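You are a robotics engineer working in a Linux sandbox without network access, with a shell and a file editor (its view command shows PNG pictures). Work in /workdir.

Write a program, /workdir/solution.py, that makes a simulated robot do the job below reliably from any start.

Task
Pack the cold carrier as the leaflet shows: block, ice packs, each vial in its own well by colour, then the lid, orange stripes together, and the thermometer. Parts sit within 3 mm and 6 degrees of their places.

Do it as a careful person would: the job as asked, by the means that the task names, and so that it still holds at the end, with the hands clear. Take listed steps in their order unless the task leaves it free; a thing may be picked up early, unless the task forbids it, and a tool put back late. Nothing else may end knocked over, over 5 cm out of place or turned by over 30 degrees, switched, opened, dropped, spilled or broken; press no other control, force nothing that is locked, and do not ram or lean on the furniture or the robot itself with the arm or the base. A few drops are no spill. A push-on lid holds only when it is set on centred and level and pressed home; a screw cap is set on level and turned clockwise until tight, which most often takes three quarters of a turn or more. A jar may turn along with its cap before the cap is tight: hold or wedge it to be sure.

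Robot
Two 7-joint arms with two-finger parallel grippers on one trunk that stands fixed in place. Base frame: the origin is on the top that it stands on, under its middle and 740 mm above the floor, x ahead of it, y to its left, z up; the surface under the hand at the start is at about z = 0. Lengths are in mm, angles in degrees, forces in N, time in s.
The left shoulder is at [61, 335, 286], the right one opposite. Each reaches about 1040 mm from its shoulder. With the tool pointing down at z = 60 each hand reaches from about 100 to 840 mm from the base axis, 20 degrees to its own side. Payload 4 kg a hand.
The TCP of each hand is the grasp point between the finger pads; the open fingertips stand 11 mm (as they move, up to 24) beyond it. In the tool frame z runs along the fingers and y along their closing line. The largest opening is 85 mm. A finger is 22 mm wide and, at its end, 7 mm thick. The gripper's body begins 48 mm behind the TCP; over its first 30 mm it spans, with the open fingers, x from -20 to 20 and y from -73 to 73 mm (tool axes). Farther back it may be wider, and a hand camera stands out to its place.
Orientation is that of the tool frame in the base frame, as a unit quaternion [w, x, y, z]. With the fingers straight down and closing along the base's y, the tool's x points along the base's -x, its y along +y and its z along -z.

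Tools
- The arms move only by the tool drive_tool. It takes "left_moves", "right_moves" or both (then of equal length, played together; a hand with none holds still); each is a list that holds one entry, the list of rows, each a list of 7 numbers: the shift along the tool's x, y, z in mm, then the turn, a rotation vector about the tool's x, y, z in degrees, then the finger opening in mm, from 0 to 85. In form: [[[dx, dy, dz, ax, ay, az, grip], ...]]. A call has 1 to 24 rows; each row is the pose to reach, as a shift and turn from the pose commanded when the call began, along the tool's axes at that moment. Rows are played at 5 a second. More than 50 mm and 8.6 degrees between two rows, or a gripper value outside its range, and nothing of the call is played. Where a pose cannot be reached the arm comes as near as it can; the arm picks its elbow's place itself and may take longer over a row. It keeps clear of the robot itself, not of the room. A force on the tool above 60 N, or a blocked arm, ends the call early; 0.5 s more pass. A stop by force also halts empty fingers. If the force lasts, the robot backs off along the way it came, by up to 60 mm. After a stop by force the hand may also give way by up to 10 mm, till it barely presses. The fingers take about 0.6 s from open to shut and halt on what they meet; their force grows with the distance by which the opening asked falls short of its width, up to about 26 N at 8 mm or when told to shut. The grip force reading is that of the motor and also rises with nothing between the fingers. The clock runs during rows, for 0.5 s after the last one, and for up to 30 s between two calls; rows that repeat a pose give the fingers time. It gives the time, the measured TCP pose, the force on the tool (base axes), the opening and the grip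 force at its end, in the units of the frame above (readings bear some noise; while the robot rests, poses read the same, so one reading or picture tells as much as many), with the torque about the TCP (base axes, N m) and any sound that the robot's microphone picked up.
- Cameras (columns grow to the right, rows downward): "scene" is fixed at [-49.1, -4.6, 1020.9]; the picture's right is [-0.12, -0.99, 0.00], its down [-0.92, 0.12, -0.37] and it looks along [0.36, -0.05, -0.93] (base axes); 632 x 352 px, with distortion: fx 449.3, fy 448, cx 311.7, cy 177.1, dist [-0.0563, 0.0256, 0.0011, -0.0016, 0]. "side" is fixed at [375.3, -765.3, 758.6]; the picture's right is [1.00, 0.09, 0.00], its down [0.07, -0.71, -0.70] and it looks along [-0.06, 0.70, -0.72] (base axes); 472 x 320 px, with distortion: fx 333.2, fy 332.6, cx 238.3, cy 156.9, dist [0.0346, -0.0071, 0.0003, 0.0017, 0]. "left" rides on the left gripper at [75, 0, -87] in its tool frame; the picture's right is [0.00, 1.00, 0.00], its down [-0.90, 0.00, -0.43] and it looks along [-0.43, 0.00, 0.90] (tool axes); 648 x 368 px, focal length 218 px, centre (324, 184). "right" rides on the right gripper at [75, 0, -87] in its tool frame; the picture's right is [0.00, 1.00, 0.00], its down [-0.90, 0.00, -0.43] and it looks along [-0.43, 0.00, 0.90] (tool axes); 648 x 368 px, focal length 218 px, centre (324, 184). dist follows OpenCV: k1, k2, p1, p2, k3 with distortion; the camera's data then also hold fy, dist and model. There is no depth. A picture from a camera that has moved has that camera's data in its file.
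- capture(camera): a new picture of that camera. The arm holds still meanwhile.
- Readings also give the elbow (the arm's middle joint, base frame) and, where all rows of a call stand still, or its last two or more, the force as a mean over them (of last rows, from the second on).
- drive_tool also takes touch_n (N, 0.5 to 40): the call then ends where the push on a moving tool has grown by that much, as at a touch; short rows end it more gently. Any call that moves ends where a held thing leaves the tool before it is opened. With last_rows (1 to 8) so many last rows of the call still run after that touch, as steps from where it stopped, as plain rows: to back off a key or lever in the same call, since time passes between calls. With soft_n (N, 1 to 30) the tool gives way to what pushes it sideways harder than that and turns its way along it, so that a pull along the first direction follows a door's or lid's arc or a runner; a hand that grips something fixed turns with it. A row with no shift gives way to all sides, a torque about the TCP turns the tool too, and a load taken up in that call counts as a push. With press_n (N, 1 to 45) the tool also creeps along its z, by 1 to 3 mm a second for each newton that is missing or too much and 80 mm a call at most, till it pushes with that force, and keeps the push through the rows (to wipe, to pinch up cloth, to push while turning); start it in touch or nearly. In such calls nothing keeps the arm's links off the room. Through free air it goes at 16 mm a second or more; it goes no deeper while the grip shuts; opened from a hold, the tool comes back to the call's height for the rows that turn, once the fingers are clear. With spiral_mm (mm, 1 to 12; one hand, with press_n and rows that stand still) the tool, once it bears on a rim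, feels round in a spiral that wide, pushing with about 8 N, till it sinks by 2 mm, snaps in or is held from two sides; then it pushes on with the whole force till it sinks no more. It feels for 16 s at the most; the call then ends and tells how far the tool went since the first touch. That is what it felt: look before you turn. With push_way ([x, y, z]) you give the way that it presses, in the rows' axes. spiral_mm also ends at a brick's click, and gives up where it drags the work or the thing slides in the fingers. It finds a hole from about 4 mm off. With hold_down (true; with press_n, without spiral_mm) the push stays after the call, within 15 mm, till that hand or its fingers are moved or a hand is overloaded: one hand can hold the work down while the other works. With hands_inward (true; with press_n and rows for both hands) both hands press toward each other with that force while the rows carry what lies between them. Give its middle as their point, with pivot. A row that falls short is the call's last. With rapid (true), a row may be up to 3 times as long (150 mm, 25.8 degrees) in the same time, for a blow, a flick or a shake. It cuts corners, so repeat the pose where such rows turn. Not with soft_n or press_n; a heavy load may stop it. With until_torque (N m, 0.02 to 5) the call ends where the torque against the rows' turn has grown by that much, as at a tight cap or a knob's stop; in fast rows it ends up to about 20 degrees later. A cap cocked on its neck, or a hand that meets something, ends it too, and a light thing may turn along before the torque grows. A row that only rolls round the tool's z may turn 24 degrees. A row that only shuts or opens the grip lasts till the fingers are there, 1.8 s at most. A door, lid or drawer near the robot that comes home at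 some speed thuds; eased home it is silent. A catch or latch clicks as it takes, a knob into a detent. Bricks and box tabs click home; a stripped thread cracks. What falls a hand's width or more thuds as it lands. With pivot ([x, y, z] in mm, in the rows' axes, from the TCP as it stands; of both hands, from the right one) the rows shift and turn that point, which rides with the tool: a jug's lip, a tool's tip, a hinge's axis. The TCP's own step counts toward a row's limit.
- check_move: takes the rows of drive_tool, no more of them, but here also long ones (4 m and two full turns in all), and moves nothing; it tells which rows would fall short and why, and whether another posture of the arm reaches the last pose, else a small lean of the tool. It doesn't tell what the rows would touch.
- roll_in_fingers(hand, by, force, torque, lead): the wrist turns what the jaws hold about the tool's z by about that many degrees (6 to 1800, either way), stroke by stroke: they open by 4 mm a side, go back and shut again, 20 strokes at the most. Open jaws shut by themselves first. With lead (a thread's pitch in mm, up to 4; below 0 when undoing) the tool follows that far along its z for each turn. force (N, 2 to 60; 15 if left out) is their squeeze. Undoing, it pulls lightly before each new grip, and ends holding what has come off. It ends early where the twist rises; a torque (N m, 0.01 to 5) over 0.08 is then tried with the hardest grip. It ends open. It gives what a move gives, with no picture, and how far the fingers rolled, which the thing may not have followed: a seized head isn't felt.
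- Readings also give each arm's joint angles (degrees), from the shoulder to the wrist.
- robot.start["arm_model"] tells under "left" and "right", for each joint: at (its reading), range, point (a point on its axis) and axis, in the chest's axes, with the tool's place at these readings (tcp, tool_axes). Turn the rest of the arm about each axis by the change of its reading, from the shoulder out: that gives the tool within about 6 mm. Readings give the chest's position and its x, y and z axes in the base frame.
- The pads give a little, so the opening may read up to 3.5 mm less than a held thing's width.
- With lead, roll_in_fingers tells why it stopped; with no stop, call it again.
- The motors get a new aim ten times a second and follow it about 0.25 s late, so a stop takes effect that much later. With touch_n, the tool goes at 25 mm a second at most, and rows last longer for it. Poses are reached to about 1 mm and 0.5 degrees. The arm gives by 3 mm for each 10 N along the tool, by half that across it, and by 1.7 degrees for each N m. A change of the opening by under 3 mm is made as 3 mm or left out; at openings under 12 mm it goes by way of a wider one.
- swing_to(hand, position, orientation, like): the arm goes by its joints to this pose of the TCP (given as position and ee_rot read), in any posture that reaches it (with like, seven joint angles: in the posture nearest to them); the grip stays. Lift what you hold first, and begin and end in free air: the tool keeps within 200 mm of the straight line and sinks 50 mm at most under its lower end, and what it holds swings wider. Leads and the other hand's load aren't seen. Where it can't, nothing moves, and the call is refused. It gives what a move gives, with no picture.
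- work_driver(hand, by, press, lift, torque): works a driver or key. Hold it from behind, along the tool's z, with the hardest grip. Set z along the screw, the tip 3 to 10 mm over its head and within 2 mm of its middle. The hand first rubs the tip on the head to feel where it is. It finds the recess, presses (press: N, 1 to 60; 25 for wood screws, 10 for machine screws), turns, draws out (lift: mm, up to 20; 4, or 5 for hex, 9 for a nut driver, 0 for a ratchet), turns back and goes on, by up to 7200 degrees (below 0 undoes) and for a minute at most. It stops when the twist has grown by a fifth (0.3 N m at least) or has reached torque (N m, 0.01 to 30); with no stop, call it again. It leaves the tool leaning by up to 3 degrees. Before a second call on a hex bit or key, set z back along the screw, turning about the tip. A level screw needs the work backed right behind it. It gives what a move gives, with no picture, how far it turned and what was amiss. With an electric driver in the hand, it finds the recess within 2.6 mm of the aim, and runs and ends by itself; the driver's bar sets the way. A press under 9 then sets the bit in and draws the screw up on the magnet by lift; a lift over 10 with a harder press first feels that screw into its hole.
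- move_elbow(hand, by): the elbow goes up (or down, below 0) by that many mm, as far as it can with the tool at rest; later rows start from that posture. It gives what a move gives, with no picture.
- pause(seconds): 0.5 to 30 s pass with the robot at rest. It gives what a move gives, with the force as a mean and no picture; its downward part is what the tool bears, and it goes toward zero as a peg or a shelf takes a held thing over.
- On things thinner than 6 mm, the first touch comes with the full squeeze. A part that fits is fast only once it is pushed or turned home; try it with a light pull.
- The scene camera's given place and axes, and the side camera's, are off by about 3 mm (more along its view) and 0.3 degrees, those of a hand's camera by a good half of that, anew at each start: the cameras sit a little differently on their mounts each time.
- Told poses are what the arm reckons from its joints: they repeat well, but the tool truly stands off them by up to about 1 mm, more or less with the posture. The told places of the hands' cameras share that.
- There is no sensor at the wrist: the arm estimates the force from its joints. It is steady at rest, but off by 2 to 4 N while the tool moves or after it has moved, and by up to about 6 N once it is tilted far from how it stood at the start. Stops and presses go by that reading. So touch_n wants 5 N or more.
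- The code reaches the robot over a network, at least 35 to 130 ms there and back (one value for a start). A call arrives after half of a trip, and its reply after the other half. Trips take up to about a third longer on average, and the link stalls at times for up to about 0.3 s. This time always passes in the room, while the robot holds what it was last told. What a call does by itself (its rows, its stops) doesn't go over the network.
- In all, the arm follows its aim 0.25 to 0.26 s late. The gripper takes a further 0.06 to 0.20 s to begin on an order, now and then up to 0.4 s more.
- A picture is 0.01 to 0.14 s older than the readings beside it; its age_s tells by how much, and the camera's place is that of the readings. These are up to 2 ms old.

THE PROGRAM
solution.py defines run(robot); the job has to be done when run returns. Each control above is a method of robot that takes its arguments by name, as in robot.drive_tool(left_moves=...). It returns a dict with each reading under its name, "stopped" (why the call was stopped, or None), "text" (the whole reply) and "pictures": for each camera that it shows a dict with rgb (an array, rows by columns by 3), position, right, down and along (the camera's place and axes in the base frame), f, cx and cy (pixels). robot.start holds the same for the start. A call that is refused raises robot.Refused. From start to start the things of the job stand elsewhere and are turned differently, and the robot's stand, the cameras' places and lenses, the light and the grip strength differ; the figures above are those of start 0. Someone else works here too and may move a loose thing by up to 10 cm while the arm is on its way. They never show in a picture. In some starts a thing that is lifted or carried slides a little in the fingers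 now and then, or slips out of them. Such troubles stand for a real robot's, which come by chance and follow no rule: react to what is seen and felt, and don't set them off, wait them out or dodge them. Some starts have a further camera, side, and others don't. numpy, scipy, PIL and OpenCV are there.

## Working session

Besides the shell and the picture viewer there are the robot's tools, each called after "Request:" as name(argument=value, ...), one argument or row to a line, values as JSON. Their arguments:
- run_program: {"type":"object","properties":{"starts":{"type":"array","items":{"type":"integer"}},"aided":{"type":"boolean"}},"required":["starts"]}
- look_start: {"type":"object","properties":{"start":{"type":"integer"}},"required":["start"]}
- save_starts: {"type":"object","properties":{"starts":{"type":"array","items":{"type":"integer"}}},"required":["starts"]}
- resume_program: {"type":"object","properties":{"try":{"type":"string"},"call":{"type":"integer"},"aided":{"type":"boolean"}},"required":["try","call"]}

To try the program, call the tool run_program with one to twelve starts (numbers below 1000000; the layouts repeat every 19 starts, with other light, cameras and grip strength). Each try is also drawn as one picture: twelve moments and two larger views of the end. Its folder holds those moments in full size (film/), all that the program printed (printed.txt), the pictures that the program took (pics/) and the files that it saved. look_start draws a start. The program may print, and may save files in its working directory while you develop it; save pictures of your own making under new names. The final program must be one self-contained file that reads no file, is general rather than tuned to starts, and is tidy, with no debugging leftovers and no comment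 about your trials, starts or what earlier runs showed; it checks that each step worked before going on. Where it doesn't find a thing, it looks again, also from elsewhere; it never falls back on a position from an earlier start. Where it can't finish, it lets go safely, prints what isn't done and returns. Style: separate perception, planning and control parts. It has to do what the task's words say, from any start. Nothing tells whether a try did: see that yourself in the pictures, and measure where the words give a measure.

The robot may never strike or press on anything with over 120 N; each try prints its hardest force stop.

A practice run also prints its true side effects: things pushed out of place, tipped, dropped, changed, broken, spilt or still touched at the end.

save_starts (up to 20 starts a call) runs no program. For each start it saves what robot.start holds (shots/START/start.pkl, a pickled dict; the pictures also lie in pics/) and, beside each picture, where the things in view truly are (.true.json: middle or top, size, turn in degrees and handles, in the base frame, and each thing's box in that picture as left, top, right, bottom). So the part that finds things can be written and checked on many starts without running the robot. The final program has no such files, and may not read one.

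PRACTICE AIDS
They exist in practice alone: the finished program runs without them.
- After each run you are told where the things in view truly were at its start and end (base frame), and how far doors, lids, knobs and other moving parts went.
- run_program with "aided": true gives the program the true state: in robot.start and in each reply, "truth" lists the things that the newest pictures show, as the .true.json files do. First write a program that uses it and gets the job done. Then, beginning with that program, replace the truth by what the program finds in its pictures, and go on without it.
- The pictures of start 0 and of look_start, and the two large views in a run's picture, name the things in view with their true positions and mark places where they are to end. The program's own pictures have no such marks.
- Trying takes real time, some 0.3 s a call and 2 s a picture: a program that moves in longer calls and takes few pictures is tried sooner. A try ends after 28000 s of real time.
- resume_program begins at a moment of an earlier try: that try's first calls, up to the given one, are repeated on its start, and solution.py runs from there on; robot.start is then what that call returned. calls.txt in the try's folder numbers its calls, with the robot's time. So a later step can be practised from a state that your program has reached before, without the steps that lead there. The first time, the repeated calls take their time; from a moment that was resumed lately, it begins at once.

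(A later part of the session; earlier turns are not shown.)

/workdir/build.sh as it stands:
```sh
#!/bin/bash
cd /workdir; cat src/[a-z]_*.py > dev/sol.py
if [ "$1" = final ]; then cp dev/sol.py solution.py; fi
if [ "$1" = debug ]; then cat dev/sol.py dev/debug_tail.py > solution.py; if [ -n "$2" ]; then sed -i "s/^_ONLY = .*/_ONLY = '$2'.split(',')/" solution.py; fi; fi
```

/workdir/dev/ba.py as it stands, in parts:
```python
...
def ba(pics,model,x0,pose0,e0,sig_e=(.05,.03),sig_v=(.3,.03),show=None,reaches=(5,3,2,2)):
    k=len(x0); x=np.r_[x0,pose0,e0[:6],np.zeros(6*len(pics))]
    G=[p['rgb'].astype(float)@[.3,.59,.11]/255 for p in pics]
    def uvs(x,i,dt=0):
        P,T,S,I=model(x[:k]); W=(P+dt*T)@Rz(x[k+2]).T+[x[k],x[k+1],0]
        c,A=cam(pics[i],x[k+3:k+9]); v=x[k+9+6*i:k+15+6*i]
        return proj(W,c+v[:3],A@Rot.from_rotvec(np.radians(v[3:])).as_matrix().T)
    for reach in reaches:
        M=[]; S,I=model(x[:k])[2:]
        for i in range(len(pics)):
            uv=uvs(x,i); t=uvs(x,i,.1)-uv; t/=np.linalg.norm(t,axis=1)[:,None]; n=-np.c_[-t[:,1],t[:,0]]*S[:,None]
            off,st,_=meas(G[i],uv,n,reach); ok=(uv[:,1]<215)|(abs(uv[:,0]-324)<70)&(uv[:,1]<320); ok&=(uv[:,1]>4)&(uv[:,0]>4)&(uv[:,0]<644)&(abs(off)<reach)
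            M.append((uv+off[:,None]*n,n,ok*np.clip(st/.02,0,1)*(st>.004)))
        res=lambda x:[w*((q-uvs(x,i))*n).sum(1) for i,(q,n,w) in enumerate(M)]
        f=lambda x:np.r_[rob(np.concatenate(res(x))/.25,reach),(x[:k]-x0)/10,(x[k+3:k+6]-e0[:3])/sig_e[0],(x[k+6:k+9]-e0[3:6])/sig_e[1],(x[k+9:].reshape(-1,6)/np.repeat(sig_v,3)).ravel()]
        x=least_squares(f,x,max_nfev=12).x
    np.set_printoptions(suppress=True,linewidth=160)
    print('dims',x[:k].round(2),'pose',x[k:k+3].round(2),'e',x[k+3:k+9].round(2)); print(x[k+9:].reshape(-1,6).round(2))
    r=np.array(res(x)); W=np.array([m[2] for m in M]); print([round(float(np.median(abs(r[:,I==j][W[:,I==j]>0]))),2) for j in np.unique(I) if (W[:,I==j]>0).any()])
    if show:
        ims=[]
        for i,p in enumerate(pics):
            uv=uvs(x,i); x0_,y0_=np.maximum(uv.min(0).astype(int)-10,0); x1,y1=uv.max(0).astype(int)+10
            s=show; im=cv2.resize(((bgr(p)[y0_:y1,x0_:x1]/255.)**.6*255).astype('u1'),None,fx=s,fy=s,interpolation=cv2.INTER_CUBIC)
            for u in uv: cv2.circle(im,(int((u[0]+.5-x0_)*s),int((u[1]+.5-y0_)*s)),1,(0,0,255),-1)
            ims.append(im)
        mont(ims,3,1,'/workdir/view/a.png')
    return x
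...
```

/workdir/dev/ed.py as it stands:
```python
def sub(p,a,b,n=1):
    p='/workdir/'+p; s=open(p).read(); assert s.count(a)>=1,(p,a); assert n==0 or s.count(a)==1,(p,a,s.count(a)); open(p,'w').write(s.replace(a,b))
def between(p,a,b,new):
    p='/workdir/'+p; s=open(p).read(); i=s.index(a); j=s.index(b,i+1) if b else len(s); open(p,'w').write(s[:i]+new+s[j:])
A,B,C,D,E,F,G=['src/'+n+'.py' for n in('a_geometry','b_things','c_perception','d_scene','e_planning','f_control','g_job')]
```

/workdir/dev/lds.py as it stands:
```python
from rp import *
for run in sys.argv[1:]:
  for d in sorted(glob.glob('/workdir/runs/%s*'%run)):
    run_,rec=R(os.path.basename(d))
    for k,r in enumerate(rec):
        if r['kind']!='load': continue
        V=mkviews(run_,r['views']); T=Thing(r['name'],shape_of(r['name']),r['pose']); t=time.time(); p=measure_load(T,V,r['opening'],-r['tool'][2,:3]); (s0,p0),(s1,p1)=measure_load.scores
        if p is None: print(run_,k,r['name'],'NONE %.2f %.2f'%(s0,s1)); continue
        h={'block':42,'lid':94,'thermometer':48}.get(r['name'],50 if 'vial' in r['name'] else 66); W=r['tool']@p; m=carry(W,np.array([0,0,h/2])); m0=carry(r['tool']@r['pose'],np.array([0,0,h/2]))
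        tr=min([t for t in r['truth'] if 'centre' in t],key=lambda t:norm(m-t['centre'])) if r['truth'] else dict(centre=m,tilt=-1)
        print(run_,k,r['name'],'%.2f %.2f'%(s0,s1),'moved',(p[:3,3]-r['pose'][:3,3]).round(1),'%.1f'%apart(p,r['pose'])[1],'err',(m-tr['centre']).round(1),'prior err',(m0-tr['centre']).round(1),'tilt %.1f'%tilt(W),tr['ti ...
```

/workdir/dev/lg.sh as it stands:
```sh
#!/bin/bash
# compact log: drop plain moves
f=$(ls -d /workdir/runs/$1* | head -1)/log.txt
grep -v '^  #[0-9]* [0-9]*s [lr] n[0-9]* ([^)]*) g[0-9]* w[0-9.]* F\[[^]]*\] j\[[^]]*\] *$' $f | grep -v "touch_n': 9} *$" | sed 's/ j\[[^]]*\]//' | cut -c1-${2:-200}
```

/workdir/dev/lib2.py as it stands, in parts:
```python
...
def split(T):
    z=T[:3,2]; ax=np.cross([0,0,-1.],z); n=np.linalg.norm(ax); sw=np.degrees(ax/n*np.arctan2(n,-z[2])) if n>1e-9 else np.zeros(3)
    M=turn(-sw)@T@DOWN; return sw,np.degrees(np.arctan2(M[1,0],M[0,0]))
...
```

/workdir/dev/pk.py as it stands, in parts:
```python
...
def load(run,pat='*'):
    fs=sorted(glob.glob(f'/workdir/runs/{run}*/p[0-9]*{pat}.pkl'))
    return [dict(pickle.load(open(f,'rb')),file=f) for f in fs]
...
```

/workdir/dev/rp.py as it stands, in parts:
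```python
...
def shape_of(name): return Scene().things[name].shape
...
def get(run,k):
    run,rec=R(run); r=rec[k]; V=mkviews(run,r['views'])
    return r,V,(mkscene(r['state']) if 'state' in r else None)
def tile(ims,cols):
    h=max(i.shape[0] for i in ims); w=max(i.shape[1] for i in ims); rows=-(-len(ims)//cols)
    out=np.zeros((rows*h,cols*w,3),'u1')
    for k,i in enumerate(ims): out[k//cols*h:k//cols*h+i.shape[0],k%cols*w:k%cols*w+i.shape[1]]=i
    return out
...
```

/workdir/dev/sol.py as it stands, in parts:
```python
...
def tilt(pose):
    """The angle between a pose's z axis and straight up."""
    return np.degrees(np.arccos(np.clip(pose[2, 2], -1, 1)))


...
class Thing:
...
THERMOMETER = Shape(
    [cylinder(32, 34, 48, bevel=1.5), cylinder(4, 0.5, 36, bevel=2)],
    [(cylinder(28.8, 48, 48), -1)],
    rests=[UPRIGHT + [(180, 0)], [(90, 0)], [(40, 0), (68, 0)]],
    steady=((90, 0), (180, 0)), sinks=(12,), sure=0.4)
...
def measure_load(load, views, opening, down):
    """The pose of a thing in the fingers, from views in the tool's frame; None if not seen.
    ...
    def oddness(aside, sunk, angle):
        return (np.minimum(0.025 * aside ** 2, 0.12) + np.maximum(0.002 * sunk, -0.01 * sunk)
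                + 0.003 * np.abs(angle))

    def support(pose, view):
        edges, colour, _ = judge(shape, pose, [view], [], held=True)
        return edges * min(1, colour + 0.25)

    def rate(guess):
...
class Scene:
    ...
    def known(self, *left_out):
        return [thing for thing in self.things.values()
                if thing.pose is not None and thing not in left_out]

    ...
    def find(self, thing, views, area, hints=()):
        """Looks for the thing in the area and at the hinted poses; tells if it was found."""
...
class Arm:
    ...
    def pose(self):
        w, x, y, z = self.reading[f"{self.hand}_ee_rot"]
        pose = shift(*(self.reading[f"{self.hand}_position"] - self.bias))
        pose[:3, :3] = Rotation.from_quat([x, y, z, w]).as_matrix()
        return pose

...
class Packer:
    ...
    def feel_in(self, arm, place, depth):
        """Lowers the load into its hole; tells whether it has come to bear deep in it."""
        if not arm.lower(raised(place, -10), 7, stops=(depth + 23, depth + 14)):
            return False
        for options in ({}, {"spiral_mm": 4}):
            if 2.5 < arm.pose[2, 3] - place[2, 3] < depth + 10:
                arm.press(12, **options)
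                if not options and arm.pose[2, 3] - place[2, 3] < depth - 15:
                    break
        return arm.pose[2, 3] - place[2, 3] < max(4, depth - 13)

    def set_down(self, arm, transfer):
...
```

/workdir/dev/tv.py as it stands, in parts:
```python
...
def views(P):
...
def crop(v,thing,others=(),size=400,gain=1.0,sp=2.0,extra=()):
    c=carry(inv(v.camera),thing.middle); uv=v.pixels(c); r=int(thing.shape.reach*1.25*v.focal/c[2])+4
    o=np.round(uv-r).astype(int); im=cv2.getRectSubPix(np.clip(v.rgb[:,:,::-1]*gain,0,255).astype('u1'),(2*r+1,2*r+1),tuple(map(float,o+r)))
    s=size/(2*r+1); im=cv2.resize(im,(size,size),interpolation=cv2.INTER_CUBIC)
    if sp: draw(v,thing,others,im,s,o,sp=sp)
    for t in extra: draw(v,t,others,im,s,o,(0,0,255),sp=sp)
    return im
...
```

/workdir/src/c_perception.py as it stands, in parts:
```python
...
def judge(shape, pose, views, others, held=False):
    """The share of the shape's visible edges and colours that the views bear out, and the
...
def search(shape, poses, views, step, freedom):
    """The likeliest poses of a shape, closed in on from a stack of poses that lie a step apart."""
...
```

View /workdir/view/rp.png

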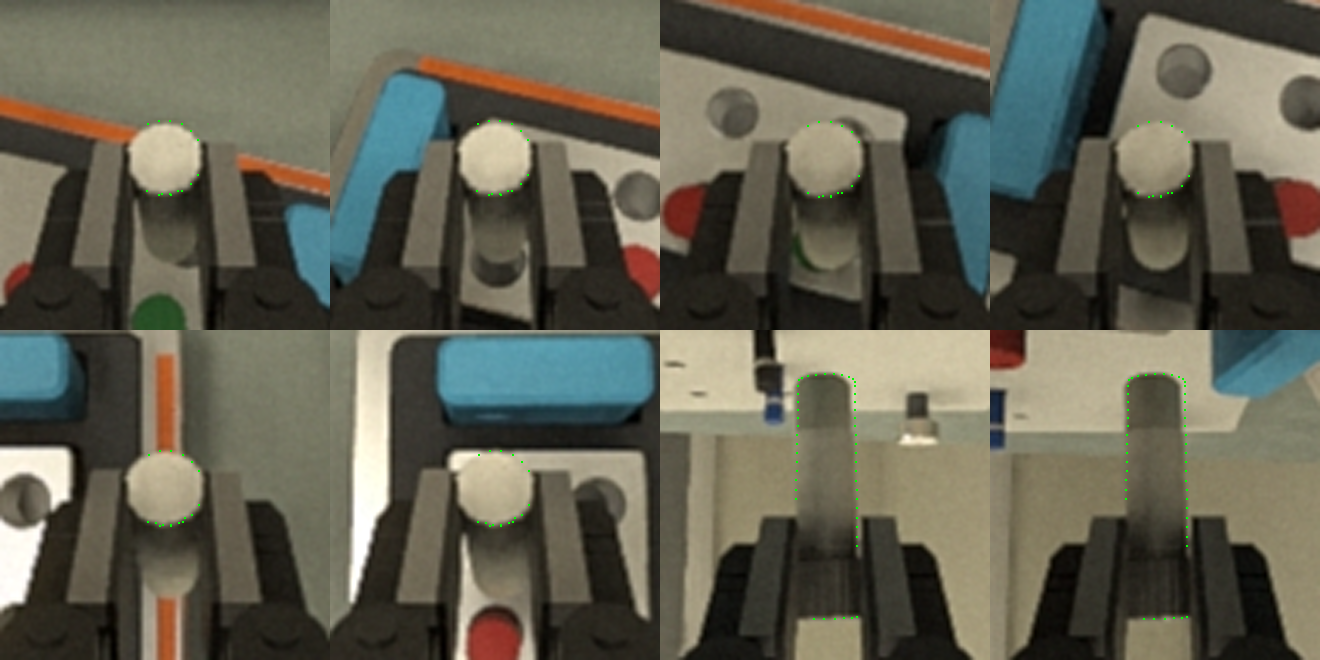

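```bash
cd /workdir/dev; python3 - <<'E'
from ed import *
sub(D,'''                + 0.003 * np.abs(angle))

    def support(pose, view):
        edges, colour, _ = judge(shape, pose, [view], [], held=True)
        return edges * min(1, colour + 0.25)
''','''                + np.minimum(0.007 * np.abs(angle), 0.12))

    expected = judge(shape, load.pose, views[-1:], [])[2]

    def support(pose, view):
        edges, colour, length = judge(shape, pose, [view], [], held=True)
        return edges * min(1, colour + 0.25) * min(1, (length + 20) / (expected + 1))
''')
sub(G,'''        return arm.pose[2, 3] - place[2, 3] < max(4, depth - 13)
''','''        off = (arm.pose - place)[:3, 3]
        return off[2] < max(4, depth - 13) and norm(off[:2]) < 9
''')
sub('dev/lds.py',"        print(run_,k,r['name'],'%.2f %.2f'%(s0,s1),'moved'","        if norm(m-tr['centre'])>2.2 or abs(tilt(W)-tr['tilt'])>2.6 or max(s0,s1)<0.25: print(run_,k,r['name'],'%.2f %.2f'%(s0,s1),'moved'")
E
cd ..; ./build.sh debug; cd dev; export OMP_NUM_THREADS=1 OPENBLAS_NUM_THREADS=1; python3 lds.py 012 014 015 016 017 | cut -c1-170
```

```text
012_start0 65 thermometer 0.30 0.39 moved [-5.8  0.1 -0.6] 7.4 err [ 0.6 -1.8 -2. ] prior err [ 0.5  0.6 -3.4] tilt 6.9 5 0.2s
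016_start2 68 thermometer 0.42 0.43 moved [1.  0.2 1.9] 2.6 err [-0.5 -1.7 -1.1] prior err [-0.3 -0.8 -0.4] tilt 2.7 0 0.1s
016_start2 78 thermometer 0.43 0.42 moved [0.7 0.1 0.4] 0.2 err [ 0.8 -2.2 -0.5] prior err [ 0.7 -2.4  0.3] tilt 0.2 2 0.1s
016_start2 80 thermometer 0.38 0.38 moved [ 0.1 -0.2 -0.1] 0.1 err [ 0.1 -0.9 -1.6] prior err [ 0.3 -1.  -1.6] tilt 0.3 3 0.1s
016_start2 82 thermometer 0.40 0.40 moved [-0.1 -0.3 -0.1] 0.1 err [-0.3 -1.5 -1. ] prior err [-0.  -1.6 -1.1] tilt 0.1 3 0.1s
016_start3 30 second ice pack 0.54 0.54 moved [ 0.6 -0.1 -0.2] 0.5 err [-0.4  1.   1. ] prior err [-0.3  0.7  0.9] tilt 0.2 180 0.1s
016_start3 70 thermometer 0.43 0.44 moved [ 4.4  0.4 -4.2] 7.1 err [ 1.1 -1.4 -1.1] prior err [-1.   0.8  0.3] tilt 6.9 1 0.1s
017_start10 26 second ice pack 0.43 0.43 moved [ 0.2  0.3 -0.8] 0.1 err [-0.5 -0.2  0.3] prior err [-0.2  0.  -0.4] tilt 0.1 4 0.1s
017_start10 66 thermometer 0.50 0.58 moved [-0.7 -0.1  2.9] 3.1 err [-1.6  1.6 -1.3] prior err [-1.1  1.1  1. ] tilt 3.1 0 0.1s
017_start4 45 white vial 0.32 0.37 moved [-2.9  0.   1.4] 0.2 err [ 1.6 -0.8 -2.3] prior err [ 1.8 -1.2  0.8] tilt 0.2 2 0.1s
017_start4 47 white vial 0.42 0.51 moved [-4.3  0.   6.2] 0.0 err [ 2.5 -8.5 -6.4] prior err [ 2.5 -8.4  1.2] tilt 0.4 19 0.1s
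017_start4 49 white vial 0.48 0.48 moved [-0.   0.1  0.1] 0.1 err [ 8.9 -0.1 -6.5] prior err [ 8.8 -0.  -6.3] tilt 0.4 19 0.1s
017_start4 55 white vial 0.48 0.52 moved [ 1.3 -0.6  1.2] 0.1 err [ 0.3  0.6 -0.4] prior err [0.8 0.9 1.3] tilt 0.2 3 0.1s
```

Request:
run_program(
  starts=[88,90,92,93,94,96],
  aided=true,
)

```text
start 88: the program ran to its end; ended at 629 s after 448 calls; force stops 0; side effects: none; picture: runs/018_start88/film.png
truly, at the start (base frame, mm): cold carrier base middle [428.0, 188.0, 26.0], turned 177.0 degrees; cold block middle [443.0, -26.0, 37.0], turned 15.0 degrees; cold carrier lid middle [526.0, 439.0, 63.0], turned -3.0 degrees; frozen vial middle [362.0, -33.0, 29.0], turned -90.0 degrees; frozen vial middle [362.0, -108.0, 29.0], turned -90.0 degrees; frozen vial middle [350.0, -260.0, 25.0], turned 141.0 degrees; frozen vial middle [297.0, -33.0, 29.0], turned -90.0 degrees; frozen vial middle [297.0, -108.0, 29.0], turned -90.0 degrees; frozen vial middle [297.0, -183.0, 29.0], turned -90.0 degrees; ice pack middle [307.0, 458.0, 37.0], turned -90.0 degrees; ice pack middle [307.0, 358.0, 37.0], turned -90.0 degrees; dial thermometer middle [530.0, -194.0, 19.0], turned -53.0 degrees; ice pack board middle [387.0, 408.0, 8.0], turned -90.0 degrees; vial board middle [387.0, -108.0, 19.0], turned -90.0 degrees; teal t-shirt middle [404.0, 680.0, 49.0], its own corners (two of the hem, then the upper outer ends) [[413.0, 587.0, 10.0], [385.0, 690.0, 7.0], [534.0, 599.0, 17.0], [344.0, 612.0, 6.0]], the middle of its top edge [436.0, 789.0, 10.0], 12% lying open; cold carrier leaflet middle [644.0, 150.0, 133.0], turned -90.0 degrees
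truly, at the end (base frame, mm): cold carrier base middle [428.0, 188.0, 26.0], turned 177.0 degrees; cold block middle [428.0, 188.0, 45.0], turned -4.0 degrees; cold carrier lid middle [429.0, 187.0, 89.0], turned 177.0 degrees; frozen vial middle [430.0, 202.0, 65.0], turned -80.0 degrees; frozen vial middle [395.0, 203.0, 65.0], turned -64.0 degrees; frozen vial middle [462.0, 171.0, 65.0], turned -179.0 degrees; frozen vial middle [427.0, 174.0, 65.0], turned -55.0 degrees; frozen vial middle [394.0, 176.0, 65.0], turned -52.0 degrees; frozen vial middle [464.0, 199.0, 65.0], turned -46.0 degrees; ice pack middle [497.0, 184.0, 49.0], turned 176.0 degrees; ice pack middle [361.0, 192.0, 49.0], turned 176.0 degrees; dial thermometer middle [372.0, 157.0, 102.0], turned 175.0 degrees; teal t-shirt middle [404.0, 680.0, 49.0], its own corners (two of the hem, then the upper outer ends) [[413.0, 587.0, 10.0], [385.0, 690.0, 7.0], [534.0, 599.0, 17.0], [344.0, 612.0, 6.0]], the middle of its top edge [436.0, 789.0, 10.0], 12% lying open; laundry basket middle [427.0, 688.0, 43.0], turned 0.0 degrees; ice pack board middle [387.0, 408.0, 8.0], turned -90.0 degrees
The carrier is packed.
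calls 448 time 628.7 cpu 141

start 90: the program ran to its end; ended at 529 s after 379 calls; force stops 0; side effects: none; picture: runs/018_start90/film.png
truly, at the start (base frame, mm): cold carrier base middle [189.0, 149.0, 26.0], turned 99.0 degrees; cold block middle [397.0, -82.0, 37.0], turned -76.0 degrees; cold carrier lid middle [347.0, 408.0, 63.0], turned -90.0 degrees; frozen vial middle [262.0, -33.0, 29.0], turned -90.0 degrees; frozen vial middle [262.0, -108.0, 29.0], turned -90.0 degrees; frozen vial middle [262.0, -183.0, 29.0], turned -90.0 degrees; frozen vial middle [197.0, -33.0, 29.0], turned -90.0 degrees; frozen vial middle [197.0, -108.0, 29.0], turned -90.0 degrees; frozen vial middle [76.0, -186.0, 25.0], turned 153.0 degrees; ice pack middle [207.0, 458.0, 37.0], turned -90.0 degrees; ice pack middle [207.0, 358.0, 37.0], turned -90.0 degrees; dial thermometer middle [362.0, -183.0, 28.0], turned -90.0 degrees; teal t-shirt middle [304.0, 680.0, 49.0], its own corners (two of the hem, then the upper outer ends) [[313.0, 587.0, 10.0], [285.0, 690.0, 7.0], [434.0, 599.0, 17.0], [244.0, 612.0, 6.0]], the middle of its top edge [336.0, 789.0, 10.0], 12% lying open; laundry basket middle [327.0, 688.0, 43.0], turned 0.0 degrees; cold carrier leaflet middle [544.0, 150.0, 133.0], turned -90.0 degrees; vial board middle [287.0, -108.0, 19.0], turned -90.0 degrees
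truly, at the end (base frame, mm): cold carrier base middle [189.0, 149.0, 26.0], turned 99.0 degrees; cold block middle [190.0, 148.0, 45.0], turned -81.0 degrees; cold carrier lid middle [188.0, 150.0, 89.0], turned 99.0 degrees; frozen vial middle [204.0, 150.0, 65.0], turned -92.0 degrees; frozen vial middle [199.0, 184.0, 65.0], turned -98.0 degrees; frozen vial middle [181.0, 113.0, 65.0], turned -87.0 degrees; frozen vial middle [176.0, 146.0, 65.0], turned -83.0 degrees; frozen vial middle [171.0, 180.0, 65.0], turned -70.0 degrees; frozen vial middle [209.0, 117.0, 65.0], turned -165.0 degrees; ice pack middle [177.0, 216.0, 49.0], turned -81.0 degrees; ice pack middle [200.0, 82.0, 49.0], turned -81.0 degrees; dial thermometer middle [145.0, 200.0, 102.0], turned 99.0 degrees; teal t-shirt middle [304.0, 680.0, 49.0], its own corners (two of the hem, then the upper outer ends) [[313.0, 587.0, 10.0], [285.0, 690.0, 7.0], [434.0, 599.0, 17.0], [244.0, 612.0, 6.0]], the middle of its top edge [336.0, 789.0, 10.0], 12% lying open; laundry basket middle [327.0, 688.0, 43.0], turned 0.0 degrees; ice pack board middle [287.0, 408.0, 8.0], turned -90.0 degrees
Stopped: the thermometer can't be taken where it is. Not done: thermometer.
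calls 379 time 529.0 cpu 102

start 92: the program ran to its end; ended at 619 s after 447 calls; force stops 0; side effects: none; picture: runs/018_start92/film.png
truly, at the start (base frame, mm): cold carrier base middle [395.0, -67.0, 26.0], turned -4.0 degrees; cold block middle [468.0, -281.0, 37.0], turned -76.0 degrees; cold carrier lid middle [447.0, 208.0, 63.0], turned -90.0 degrees; frozen vial middle [353.0, -227.0, 29.0], turned -90.0 degrees; frozen vial middle [353.0, -302.0, 29.0], turned -90.0 degrees; frozen vial middle [353.0, -377.0, 29.0], turned -90.0 degrees; frozen vial middle [288.0, -227.0, 29.0], turned -90.0 degrees; frozen vial middle [288.0, -302.0, 29.0], turned -90.0 degrees; frozen vial middle [330.0, -447.0, 25.0], turned 141.0 degrees; ice pack middle [307.0, 258.0, 37.0], turned -90.0 degrees; ice pack middle [307.0, 158.0, 37.0], turned -90.0 degrees; dial thermometer middle [567.0, -433.0, 24.0], turned 55.0 degrees; cold carrier leaflet middle [644.0, -50.0, 133.0], turned -90.0 degrees; vial board middle [378.0, -302.0, 19.0], turned -90.0 degrees; ice pack board middle [387.0, 208.0, 8.0], turned -90.0 degrees
truly, at the end (base frame, mm): cold carrier base middle [395.0, -67.0, 26.0], turned -4.0 degrees; cold block middle [396.0, -66.0, 45.0], turned -4.0 degrees; cold carrier lid middle [395.0, -67.0, 89.0], turned -4.0 degrees; frozen vial middle [394.0, -80.0, 65.0], turned -54.0 degrees; frozen vial middle [429.0, -83.0, 65.0], turned -58.0 degrees; frozen vial middle [363.0, -50.0, 65.0], turned -58.0 degrees; frozen vial middle [396.0, -52.0, 65.0], turned -66.0 degrees; frozen vial middle [431.0, -55.0, 65.0], turned -72.0 degrees; frozen vial middle [361.0, -77.0, 65.0], turned -125.0 degrees; ice pack middle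 [463.0, -72.0, 49.0], turned 176.0 degrees; ice pack middle [327.0, -61.0, 49.0], turned 176.0 degrees; dial thermometer middle [454.0, -37.0, 102.0], turned -6.0 degrees; teal t-shirt middle [404.0, 480.0, 49.0], its own corners (two of the hem, then the upper outer ends) [[413.0, 387.0, 10.0], [385.0, 490.0, 7.0], [534.0, 399.0, 17.0], [344.0, 412.0, 6.0]], the middle of its top edge [436.0, 589.0, 10.0], 12% lying open; laundry basket middle [427.0, 488.0, 43.0], turned 0.0 degrees; vial board middle [378.0, -302.0, 19.0], turned -90.0 degrees
Trying again: the block has slipped.
Trying again: the first ice pack has slipped.
Trying again: the fingers didn't close on the lid.
The carrier is packed.
calls 447 time 618.7 cpu 128

start 93: the program ran to its end; ended at 489 s after 363 calls; force stops 0; side effects: none; picture: runs/018_start93/film.png
truly, at the start (base frame, mm): cold carrier base middle [201.0, -31.0, 26.0], turned -33.0 degrees; cold block middle [394.0, -275.0, 37.0], turned 95.0 degrees; cold carrier lid middle [325.0, 232.0, 63.0], turned -92.0 degrees; frozen vial middle [262.0, -233.0, 29.0], turned -90.0 degrees; frozen vial middle [262.0, -308.0, 29.0], turned -90.0 degrees; frozen vial middle [262.0, -383.0, 29.0], turned -90.0 degrees; frozen vial middle [197.0, -233.0, 29.0], turned -90.0 degrees; frozen vial middle [197.0, -308.0, 29.0], turned -90.0 degrees; frozen vial middle [220.0, -446.0, 25.0], turned -9.0 degrees; ice pack middle [206.0, 275.0, 37.0], turned -91.0 degrees; ice pack middle [204.0, 175.0, 37.0], turned -91.0 degrees; dial thermometer middle [362.0, -383.0, 28.0], turned -90.0 degrees; cold carrier leaflet middle [548.0, -65.0, 133.0], turned -90.0 degrees; ice pack board middle [285.0, 223.0, 8.0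], turned -91.0 degrees; vial board middle [287.0, -308.0, 19.0], turned -90.0 degrees; teal t-shirt middle [304.0, 480.0, 49.0], its own corners (two of the hem, then the upper outer ends) [[313.0, 387.0, 10.0], [285.0, 490.0, 7.0], [434.0, 399.0, 17.0], [244.0, 412.0, 6.0]], the middle of its top edge [336.0, 589.0, 10.0], 12% lying open
truly, at the end (base frame, mm): cold carrier base middle [201.0, -31.0, 26.0], turned -33.0 degrees; cold block middle [202.0, -31.0, 45.0], turned 147.0 degrees; cold carrier lid middle [203.0, -31.0, 89.0], turned -33.0 degrees; frozen vial middle [193.0, -42.0, 65.0], turned -59.0 degrees; frozen vial middle [223.0, -61.0, 65.0], turned -45.0 degrees; frozen vial middle [181.0, 0.0, 65.0], turned -22.0 degrees; frozen vial middle [209.0, -19.0, 65.0], turned -83.0 degrees; frozen vial middle [238.0, -38.0, 65.0], turned -71.0 degrees; frozen vial middle [165.0, -24.0, 65.0], turned 79.0 degrees; ice pack middle [259.0, -68.0, 49.0], turned -33.0 degrees; ice pack middle [144.0, 6.0, 49.0], turned 147.0 degrees; dial thermometer middle [268.0, -32.0, 102.0], turned -37.0 degrees; teal t-shirt middle [304.0, 480.0, 49.0], its own corners (two of the hem, then the upper outer ends) [[313.0, 387.0, 10.0], [285.0, 490.0, 7.0], [434.0, 399.0, 17.0], [244.0, 412.0, 6.0]], the middle of its top edge [336.0, 589.0, 10.0], 12% lying open; laundry basket middle [327.0, 488.0, 43.0], turned 0.0 degrees; vial board middle [287.0, -308.0, 19.0], turned -90.0 degrees
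The carrier is packed.
calls 363 time 488.5 cpu 101

start 94: the program ran to its end; ended at 559 s after 404 calls; force stops 0; side effects: none; picture: runs/018_start94/film.png
truly, at the start (base frame, mm): cold carrier base middle [328.0, 190.0, 26.0], turned -175.0 degrees; cold block middle [436.0, 20.0, 37.0], turned 97.0 degrees; cold carrier lid middle [447.0, 408.0, 63.0], turned -90.0 degrees; frozen vial middle [362.0, -33.0, 29.0], turned -90.0 degrees; frozen vial middle [362.0, -108.0, 29.0], turned -90.0 degrees; frozen vial middle [362.0, -183.0, 29.0], turned -90.0 degrees; frozen vial middle [297.0, -33.0, 29.0], turned -90.0 degrees; frozen vial middle [297.0, -108.0, 29.0], turned -90.0 degrees; frozen vial middle [297.0, -183.0, 29.0], turned -90.0 degrees; ice pack middle [307.0, 458.0, 37.0], turned -90.0 degrees; ice pack middle [307.0, 358.0, 37.0], turned -90.0 degrees; dial thermometer middle [606.0, -153.0, 24.0], turned -62.0 degrees; teal t-shirt middle [404.0, 680.0, 49.0], its own corners (two of the hem, then the upper outer ends) [[413.0, 587.0, 10.0], [385.0, 690.0, 7.0], [534.0, 599.0, 17.0], [344.0, 612.0, 6.0]], the middle of its top edge [436.0, 789.0, 10.0], 12% lying open; laundry basket middle [427.0, 688.0, 43.0], turned 0.0 degrees; ice pack board middle [387.0, 408.0, 8.0], turned -90.0 degrees; vial board middle [387.0, -108.0, 19.0], turned -90.0 degrees
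truly, at the end (base frame, mm): cold carrier base middle [328.0, 190.0, 26.0], turned -175.0 degrees; cold block middle [328.0, 189.0, 45.0], turned -175.0 degrees; cold carrier lid middle [329.0, 189.0, 89.0], turned -175.0 degrees; frozen vial middle [328.0, 203.0, 65.0], turned -97.0 degrees; frozen vial middle [293.0, 201.0, 65.0], turned -74.0 degrees; frozen vial middle [363.0, 178.0, 65.0], turned -49.0 degrees; frozen vial middle [329.0, 176.0, 65.0], turned -67.0 degrees; frozen vial middle [296.0, 172.0, 65.0], turned -52.0 degrees; frozen vial middle [361.0, 206.0, 65.0], turned -65.0 degrees; ice pack middle [395.0, 195.0, 49.0], turned -175.0 degrees; ice pack middle [260.0, 184.0, 49.0], turned -175.0 degrees; dial thermometer middle [276.0, 150.0, 102.0], turned -176.0 degrees; teal t-shirt middle [404.0, 680.0, 49.0], its own corners (two of the hem, then the upper outer ends) [[413.0, 587.0, 10.0], [385.0, 690.0, 7.0], [534.0, 599.0, 17.0], [344.0, 612.0, 6.0]], the middle of its top edge [436.0, 789.0, 10.0], 12% lying open; laundry basket middle [427.0, 688.0, 43.0], turned 0.0 degrees; ice pack board middle [387.0, 408.0, 8.0], turned -90.0 degrees
The carrier is packed.
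calls 404 time 558.9 cpu 121

start 96: the program ran to its end; ended at 482 s after 357 calls; force stops 0; side effects: none; picture: runs/018_start96/film.png
truly, at the start (base frame, mm): cold carrier base middle [445.0, 147.0, 26.0], turned 101.0 degrees; cold block middle [450.0, -17.0, 37.0], turned -170.0 degrees; cold carrier lid middle [447.0, 408.0, 63.0], turned -90.0 degrees; frozen vial middle [362.0, -33.0, 29.0], turned -90.0 degrees; frozen vial middle [362.0, -108.0, 29.0], turned -90.0 degrees; frozen vial middle [362.0, -183.0, 29.0], turned -90.0 degrees; frozen vial middle [297.0, -33.0, 29.0], turned -90.0 degrees; frozen vial middle [297.0, -108.0, 29.0], turned -90.0 degrees; frozen vial middle [191.0, -167.0, 25.0], turned 2.0 degrees; ice pack middle [307.0, 458.0, 37.0], turned -90.0 degrees; ice pack middle [307.0, 358.0, 37.0], turned -90.0 degrees; dial thermometer middle [462.0, -183.0, 28.0], turned -90.0 degrees; vial board middle [387.0, -108.0, 19.0], turned -90.0 degrees; ice pack board middle [387.0, 408.0, 8.0], turned -90.0 degrees; teal t-shirt middle [404.0, 680.0, 49.0], its own corners (two of the hem, then the upper outer ends) [[413.0, 587.0, 10.0], [385.0, 690.0, 7.0], [534.0, 599.0, 17.0], [344.0, 612.0, 6.0]], the middle of its top edge [436.0, 789.0, 10.0], 12% lying open; cold carrier leaflet middle [644.0, 150.0, 133.0], turned -90.0 degrees
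truly, at the end (base frame, mm): cold carrier base middle [445.0, 147.0, 26.0], turned 101.0 degrees; cold block middle [446.0, 146.0, 45.0], turned -79.0 degrees; cold carrier lid middle [445.0, 146.0, 89.0], turned 101.0 degrees; frozen vial middle [460.0, 149.0, 65.0], turned -65.0 degrees; frozen vial middle [453.0, 183.0, 65.0], turned -38.0 degrees; frozen vial middle [438.0, 110.0, 65.0], turned -82.0 degrees; frozen vial middle [432.0, 143.0, 65.0], turned -56.0 degrees; frozen vial middle [426.0, 177.0, 65.0], turned -75.0 degrees; frozen vial middle [466.0, 116.0, 65.0], turned 58.0 degrees; ice pack middle [432.0, 213.0, 49.0], turned -79.0 degrees; ice pack middle [457.0, 80.0, 49.0], turned -79.0 degrees; dial thermometer middle [401.0, 194.0, 102.0], turned 100.0 degrees; teal t-shirt middle [404.0, 680.0, 49.0], its own corners (two of the hem, then the upper outer ends) [[413.0, 587.0, 10.0], [385.0, 690.0, 7.0], [534.0, 599.0, 17.0], [344.0, 612.0, 6.0]], the middle of its top edge [436.0, 789.0, 10.0], 12% lying open; laundry basket middle [427.0, 688.0, 43.0], turned 0.0 degrees; ice pack board middle [387.0, 408.0, 8.0], turned -90.0 degrees
The carrier is packed.
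calls 357 time 482.2 cpu 83
```

```bash
cd /workdir; dev/lg.sh 018_start90 170 | awk '/carry_out therm/{f=1} f' | grep -v "touch_n': 7} *$" | head -40; for r in 88 92 93 94 96; do echo "-- $r"; dev/lg.sh 018_start$r 130 | grep -E "thermometer (ok|NOT)|pick.*thermo" | cut -c1-130; done
```

```text
== carry_out thermometer
== inspect right thermometer 
find[66] thermometer ok 0.80/0.37 hint 0.80 [361.9,-183.7,26.8 t0.0 y-87.8] err(-0.1,-0.7,-1.2) true t0 y-90.0 needle 172.8 1.5s
== pick right thermometer c40 pick(361.9,-183.7,62.5 l0 y-163) place(145.6,200.0,137.9 l0 y24) o54/46
== insert right thermometer
load[67] kept 0.53 slid 0.53 foot moved [-0.6  0.  -0.7] turn [ 0.  -0.9  0. ] [146.7,200.1,162.9 t1.0 y99.5] err(0.7,0.1,-0.1) true t0 y97.0 0.2s
find[68] lid ok 0.78/0.12 hint 0.78 [188.2,149.8,89.1 t0.1 y99.5] err(0.2,-0.2,0.1) true t0 y99.0  1.7s
   place (145.5,199.5,137.8 l1 y26)
  #370 506s r n18 (145.5,199.6,136.2 l1 y26) g0 w31.6 F[2, 0, 1] {'touch_n': 7} STOP row 17 (right hand): touch
== let_go right 
== verify right thermometer
find[69] lid ok 0.75/0.12 hint 0.75 [188.0,149.7,88.9 t0.0 y99.5] err(0.0,-0.3,-0.1) true t0 y99.0  1.1s
find[70] thermometer NOT FOUND 0.22/0.00 hint 0.22 [147.0,202.2,102.8 t0.1 y99.6] err(2.0,2.2,0.8) true t0 y99.0  0.1s
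find[71] thermometer ok 0.37/0.37 hint 0.22 [30.1,322.9,14.9 t90.0 y31.2] err(-114.9,122.9,-87.1) true t0 y99.0 DOUBT  4.1s
== carry_out thermometer
== leave 
-- 88
find[13] thermometer ok 0.43/0.36 hint 0.00 [529.7,-194.0,20.0 t42.2 y-69.3] err(-0.3,0.0,1.0) true t41 y-53.0  21.8s
find[74] thermometer ok 0.54/0.35 hint 0.54 [530.2,-194.7,19.7 t44.4 y-51.3] err(0.2,-0.7,0.7) true t41 y-53.0 needle 132.3 1.7s
== pick right thermometer c70 pick(520.9,-171.0,50.7 l25 y-55) place(367.3,155.6,141.3 l20 y176) o54/46
find[78] thermometer NOT FOUND 0.10/0.00 hint 0.10 [373.6,159.8,103.1 t0.0 y178.1] err(-18.4,1.8,-19.9) true t66 y142.0  0.1s
find[79] thermometer ok 0.41/0.39 hint 0.10 [392.5,153.3,122.1 t69.1 y8.5] err(0.5,-4.7,-0.9) true t66 y142.0  3.0s
find[80] thermometer ok 0.58/0.35 hint 0.34 [391.8,156.4,121.7 t65.6 y6.0] err(-0.2,-1.6,-1.3) true t66 y142.0  4.1s
== pick left thermometer c77 pick(366.8,153.8,149.1 l11 y-174) place(358.2,150.4,137.3 l55 y27) o54/46
find[86] thermometer ok 0.44/0.00 hint 0.44 [372.3,156.5,101.3 t0.0 y52.3] err(0.3,-0.5,-0.7) true t0 y51.0 needle -124.2 0.2s
find[87] thermometer ok 0.42/0.42 hint 0.42 [371.6,156.8,101.3 t0.1 y52.2] err(-0.4,-0.2,-0.7) true t0 y51.0 needle -124.3 1.7s
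== pick left thermometer c19 pick(371.6,156.8,137.0 l0 y97) place(371.7,155.5,137.0 l0 y-138) o54/46
find[89] thermometer ok 0.44/0.00 hint 0.44 [371.6,155.7,101.7 t0.0 y175.6] err(-0.4,-1.3,-0.3) true t0 y175.0 needle -0.8 0.1s
-- 92
find[13] thermometer ok 0.56/0.23 hint 0.00 [567.0,-434.3,24.2 t180.0 y5.0] err(-0.0,-1.3,0.2) true t180 y55.0  4.5s
find[71] thermometer ok 0.49/0.25 hint 0.49 [567.4,-433.4,24.2 t180.0 y4.9] err(0.4,-0.4,0.2) true t180 y55.0  1.7s
== pick right thermometer c267 pick(568.7,-447.9,23.8 l55 y-85) place(259.7,-480.3,29.3 l35 y-135) o54/46
find[72] thermometer ok 0.68/0.17 hint 0.68 [259.7,-481.5,14.8 t90.0 y44.3] err(-0.3,-1.5,-1.2) true t90 y-45.0  1.6s
== pick right thermometer c129 pick(233.6,-507.0,26.7 l45 y44) place(446.9,-28.9,138.8 l45 y131) o54/46
find[76] thermometer ok 0.59/0.00 hint 0.59 [454.5,-38.0,103.8 t0.0 y-4.1] err(0.5,-1.0,1.8) true t0 y-6.0 needle 0.1 0.1s
-- 93
find[13] thermometer ok 0.64/0.20 hint 0.00 [362.1,-383.0,27.2 t0.0 y-5.8] err(0.1,-0.0,-0.8) true t0 y-90.0  4.1s
find[64] thermometer ok 0.77/0.39 hint 0.77 [361.6,-382.7,27.1 t0.0 y-89.2] err(-0.4,0.3,-0.9) true t0 y-90.0 needle -56.1 1.6s
== pick right thermometer c21 pick(361.6,-382.7,62.8 l0 y-179) place(268.6,-32.3,138.0 l0 y-123) o54/46
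find[68] thermometer ok 0.55/0.00 hint 0.55 [268.2,-32.3,103.1 t0.0 y-35.9] err(0.2,-0.3,1.1) true t0 y-37.0 needle -2.9 0.1s
-- 94
find[13] thermometer ok 0.56/0.22 hint 0.00 [606.4,-152.0,24.2 t180.0 y0.2] err(0.4,1.0,0.2) true t180 y-62.0  4.4s
find[64] thermometer ok 0.56/0.23 hint 0.55 [606.1,-152.4,24.2 t180.0 y0.2] err(0.1,0.6,0.2) true t180 y-62.0  0.9s
== pick right thermometer c268 pick(606.1,-164.3,26.1 l45 y-90) place(378.7,-421.3,26.6 l45 y45) o54/46
find[65] thermometer ok 0.55/0.24 hint 0.55 [375.8,-417.4,14.8 t90.0 y45.5] err(0.8,-0.4,-1.2) true t90 y135.0  1.8s
== pick right thermometer c132 pick(401.4,-391.3,26.7 l45 y-135) place(285.1,143.4,138.6 l45 y-40) o54/46
find[69] thermometer ok 0.68/0.00 hint 0.68 [275.6,150.3,103.8 t0.0 y-86.9] err(-0.4,0.3,1.8) true t0 y-87.0 needle 88.5 0.2s
find[70] thermometer ok 0.58/0.39 hint 0.56 [275.7,149.5,103.8 t0.0 y-86.3] err(-0.3,-0.5,1.8) true t0 y-87.0 needle 89.1 0.9s
== pick left thermometer c19 pick(275.7,149.4,139.5 l0 y109) place(275.1,150.4,139.5 l0 y20) o54/46
find[72] thermometer NOT FOUND 0.24/0.00 hint 0.24 [281.0,151.0,101.5 t0.1 y-175.4] err(5.0,1.0,-0.5) true t0 y-176.0  0.1s
find[73] thermometer ok 0.44/0.38 hint 0.24 [369.6,241.7,126.0 t90.0 y-52.9] err(93.6,91.7,24.0) true t0 y-176.0  2.8s
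find[74] thermometer ok 0.53/0.40 hint 0.07 [278.5,150.4,101.5 t0.0 y-178.8] err(2.5,0.4,-0.5) true t0 y-176.0 needle -3.5 2.0s
find[75] thermometer ok 0.50/0.43 hint 0.50 [275.5,149.8,101.5 t0.1 y-174.8] err(-0.5,-0.2,-0.5) true t0 y-176.0 needle 0.5 1.1s
-- 96
find[13] thermometer ok 0.67/0.19 hint 0.00 [461.9,-182.5,27.7 t0.0 y-2.0] err(-0.1,0.5,-0.3) true t0 y-90.0  4.5s
find[64] thermometer ok 0.71/0.38 hint 0.71 [461.7,-183.1,27.4 t0.0 y-88.8] err(-0.3,-0.1,-0.6) true t0 y-90.0 needle 170.6 1.6s
== pick left thermometer c34 pick(461.7,-183.1,63.1 l0 y91) place(400.1,194.9,138.1 l0 y-79) o54/46
find[68] thermometer ok 0.58/0.00 hint 0.58 [400.3,194.3,102.1 t0.0 y101.0] err(-0.7,0.3,0.1) true t0 y100.0 needle 0.4 0.1s
```

```bash
cd /workdir; dev/lg.sh 018_start88 170 | awk '/carry_out therm/{f=1} f' | sed -n 4,20p;  cd dev; export OMP_NUM_THREADS=1; cat > t1.py <<'E'
from rp import *
ims=[]
for run,k in (('018_start90',70),('018_start90',71),('018_start94',72),('018_start94',73),('018_start88',75),('018_start88',79)):
    r,V,S=get(run,k)
    if S is None:
        T=Thing(r['name'],shape_of(r['name']),r['pose']); T.pose=measure_load(T,V,r['opening'],-r['tool'][2,:3]); ims+=[crop(v,T,[],300) for v in V]; continue
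    th=S.things['thermometer']; S.find(th,V,r['area'],r['hints']); sc,p=max(S.rated,key=lambda q:q[0])
    for v in V: ims+=[crop(v,Thing('t',THERMOMETER,p),S.known(th),300)]
cv2.imwrite('/workdir/view/a.png',tile(ims,4))
E
python3 t1.py
```

```text
== pick right thermometer c70 pick(520.9,-171.0,50.7 l25 y-55) place(367.3,155.6,141.3 l20 y176) o54/46
== insert right thermometer
load[75] kept 0.46 slid 0.46 foot moved [-3.3  0.3 -1.2] turn [-0. -5. -0.] [369.9,154.6,161.2 t4.9 y176.5] err(-2.1,-0.4,0.2) true t4 y166.0 0.1s
find[76] lid ok 0.77/0.25 hint 0.77 [428.7,187.3,89.2 t0.0 y176.6] err(-0.3,0.3,0.2) true t0 y177.0  0.9s
   place (364.5,156.8,142.6 l25 y-179)
  #380 512s r n5 (364.9,156.6,190.7 l25 y-179) g0 w31.5 F[-1, -1, -1] {'touch_n': 7}
  #381 513s r n5 (364.9,157.0,181.0 l25 y-179) g0 w31.5 F[-1, -1, 2] {'touch_n': 7}
  #382 515s r n18 (364.8,157.5,174.8 l25 y-179) g0 w31.5 F[1, -2, 1] {'touch_n': 7} STOP row 6 (right hand): touch
  #383 517s r n6 (365.1,158.2,174.7 l25 y-179) g0 w31.5 F[-1, -1, 12] {'press_n': 12}
  #384 532s r n6 (369.1,157.1,148.7 l26 y-178) g0 w31.2 F[-2, 0, 0] {'press_n': 12, 'spiral_mm': 4} STOP row 6 (right hand): it sank and bears again, or is held from two 
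== let_go right 
== verify right thermometer
find[77] lid ok 0.72/0.37 hint 0.72 [429.2,187.5,89.0 t0.0 y176.6] err(0.2,-0.5,0.0) true t0 y177.0  1.4s
find[78] thermometer NOT FOUND 0.10/0.00 hint 0.10 [373.6,159.8,103.1 t0.0 y178.1] err(-18.4,1.8,-19.9) true t66 y142.0  0.1s
find[79] thermometer ok 0.41/0.39 hint 0.10 [392.5,153.3,122.1 t69.1 y8.5] err(0.5,-4.7,-0.9) true t66 y142.0  3.0s
== carry_out thermometer
== inspect left thermometer 
```

View /workdir/view/a.png

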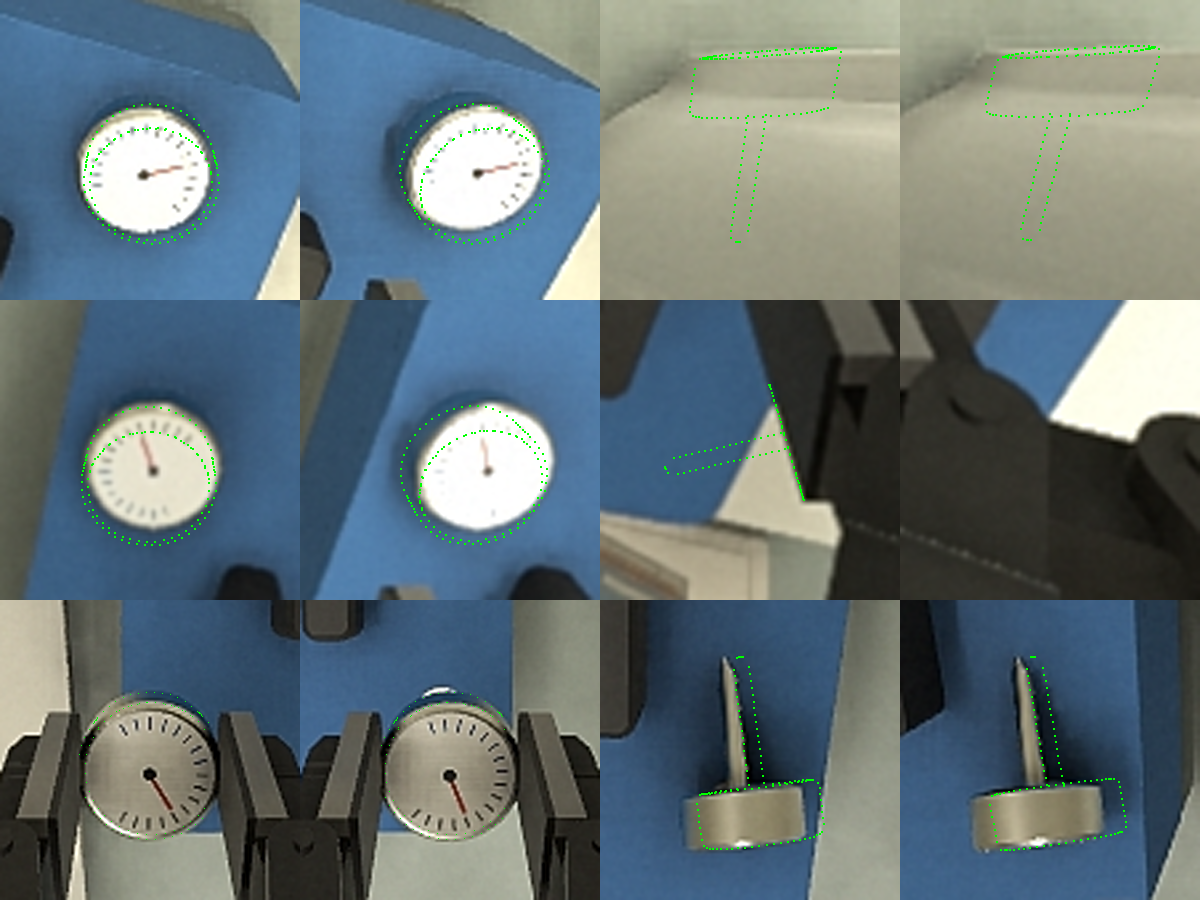

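```bash
cd /workdir; cat > dev/ins.py <<'E'
import sys,glob,re
for pat in sys.argv[1:]:
  for d in sorted(glob.glob('/workdir/runs/%s*'%pat)):
    name=None; ev=[]
    for l in open(d+'/log.txt'):
        if l.startswith('== insert'): name=l.split(None,3)[3].strip(); ev=[]; pl=None
        elif l.startswith('   place'): pl=[float(x) for x in re.findall(r'\(([-\d.]+),([-\d.]+),([-\d.]+)',l)[0]]; ev.append('|')
        elif l.startswith('== ') and name:
            s=' '.join(ev)
            if 'spi' in s or s.count('|')>1 or s.count('T')>1 or ('P' in s and name!='lid') or re.search(r'T(\d\d|[4-9]|-[4-9])',s): print(d[14:],name,s)
            name=None
        elif name and l.startswith('  #') and ('STOP' in l or 'press_n' in l) and pl:
            p=[float(x) for x in re.findall(r'\(([-\d.]+),([-\d.]+),([-\d.]+)',l)[0]]
            ev.append('%s%.1f(%.0f,%.0f)'%('spi' if 'spiral' in l else 'P' if 'press_n' in l else 'T',p[2]-pl[2],p[0]-pl[0],p[1]-pl[1]))
E
python3 dev/ins.py 016 017 018
```

```text
016_start3 thermometer | T31.6(-0,0) P31.3(0,-0) spi-1.9(-0,0)
017_start10 second ice pack | T4.1(1,-1) P2.5(1,-0)
017_start11 first ice pack | T34.1(-0,-0) P18.6(-0,0)
017_start11 lid | T8.0(2,1) P5.9(2,0) spi5.5(-1,-1) | T1.6(0,-0) P1.5(0,-1) P1.6(0,-0)
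017_start4 white vial | T18.5(0,0) P17.5(1,0) spi-11.0(15,0)
017_start9 first ice pack | T35.3(-0,0) P24.2(-1,1) spi0.5(2,1)
018_start88 lid | T8.7(1,1) P1.6(1,1) P0.6(1,2) P0.9(1,2)
018_start88 thermometer | T32.2(0,1) P32.1(1,1) spi6.1(5,0)
018_start90 lid | T10.1(1,-1) P5.2(-0,-1) spi1.0(-5,-0) P0.0(-4,-0) P0.1(-4,-0)
018_start92 first ice pack | T34.3(0,1) P10.4(-0,1)
018_start92 lid | T10.8(-0,-0) P10.7(-0,-0) spi0.6(-1,2) P0.6(-1,2) P0.7(-1,2)
018_start94 lid | T4.1(-0,-0) P2.5(-1,0) P2.4(-1,0) P2.6(-1,-0)
018_start96 lid | T10.1(1,-0) P0.3(1,0) P0.3(1,-0) P0.4(1,0)
```

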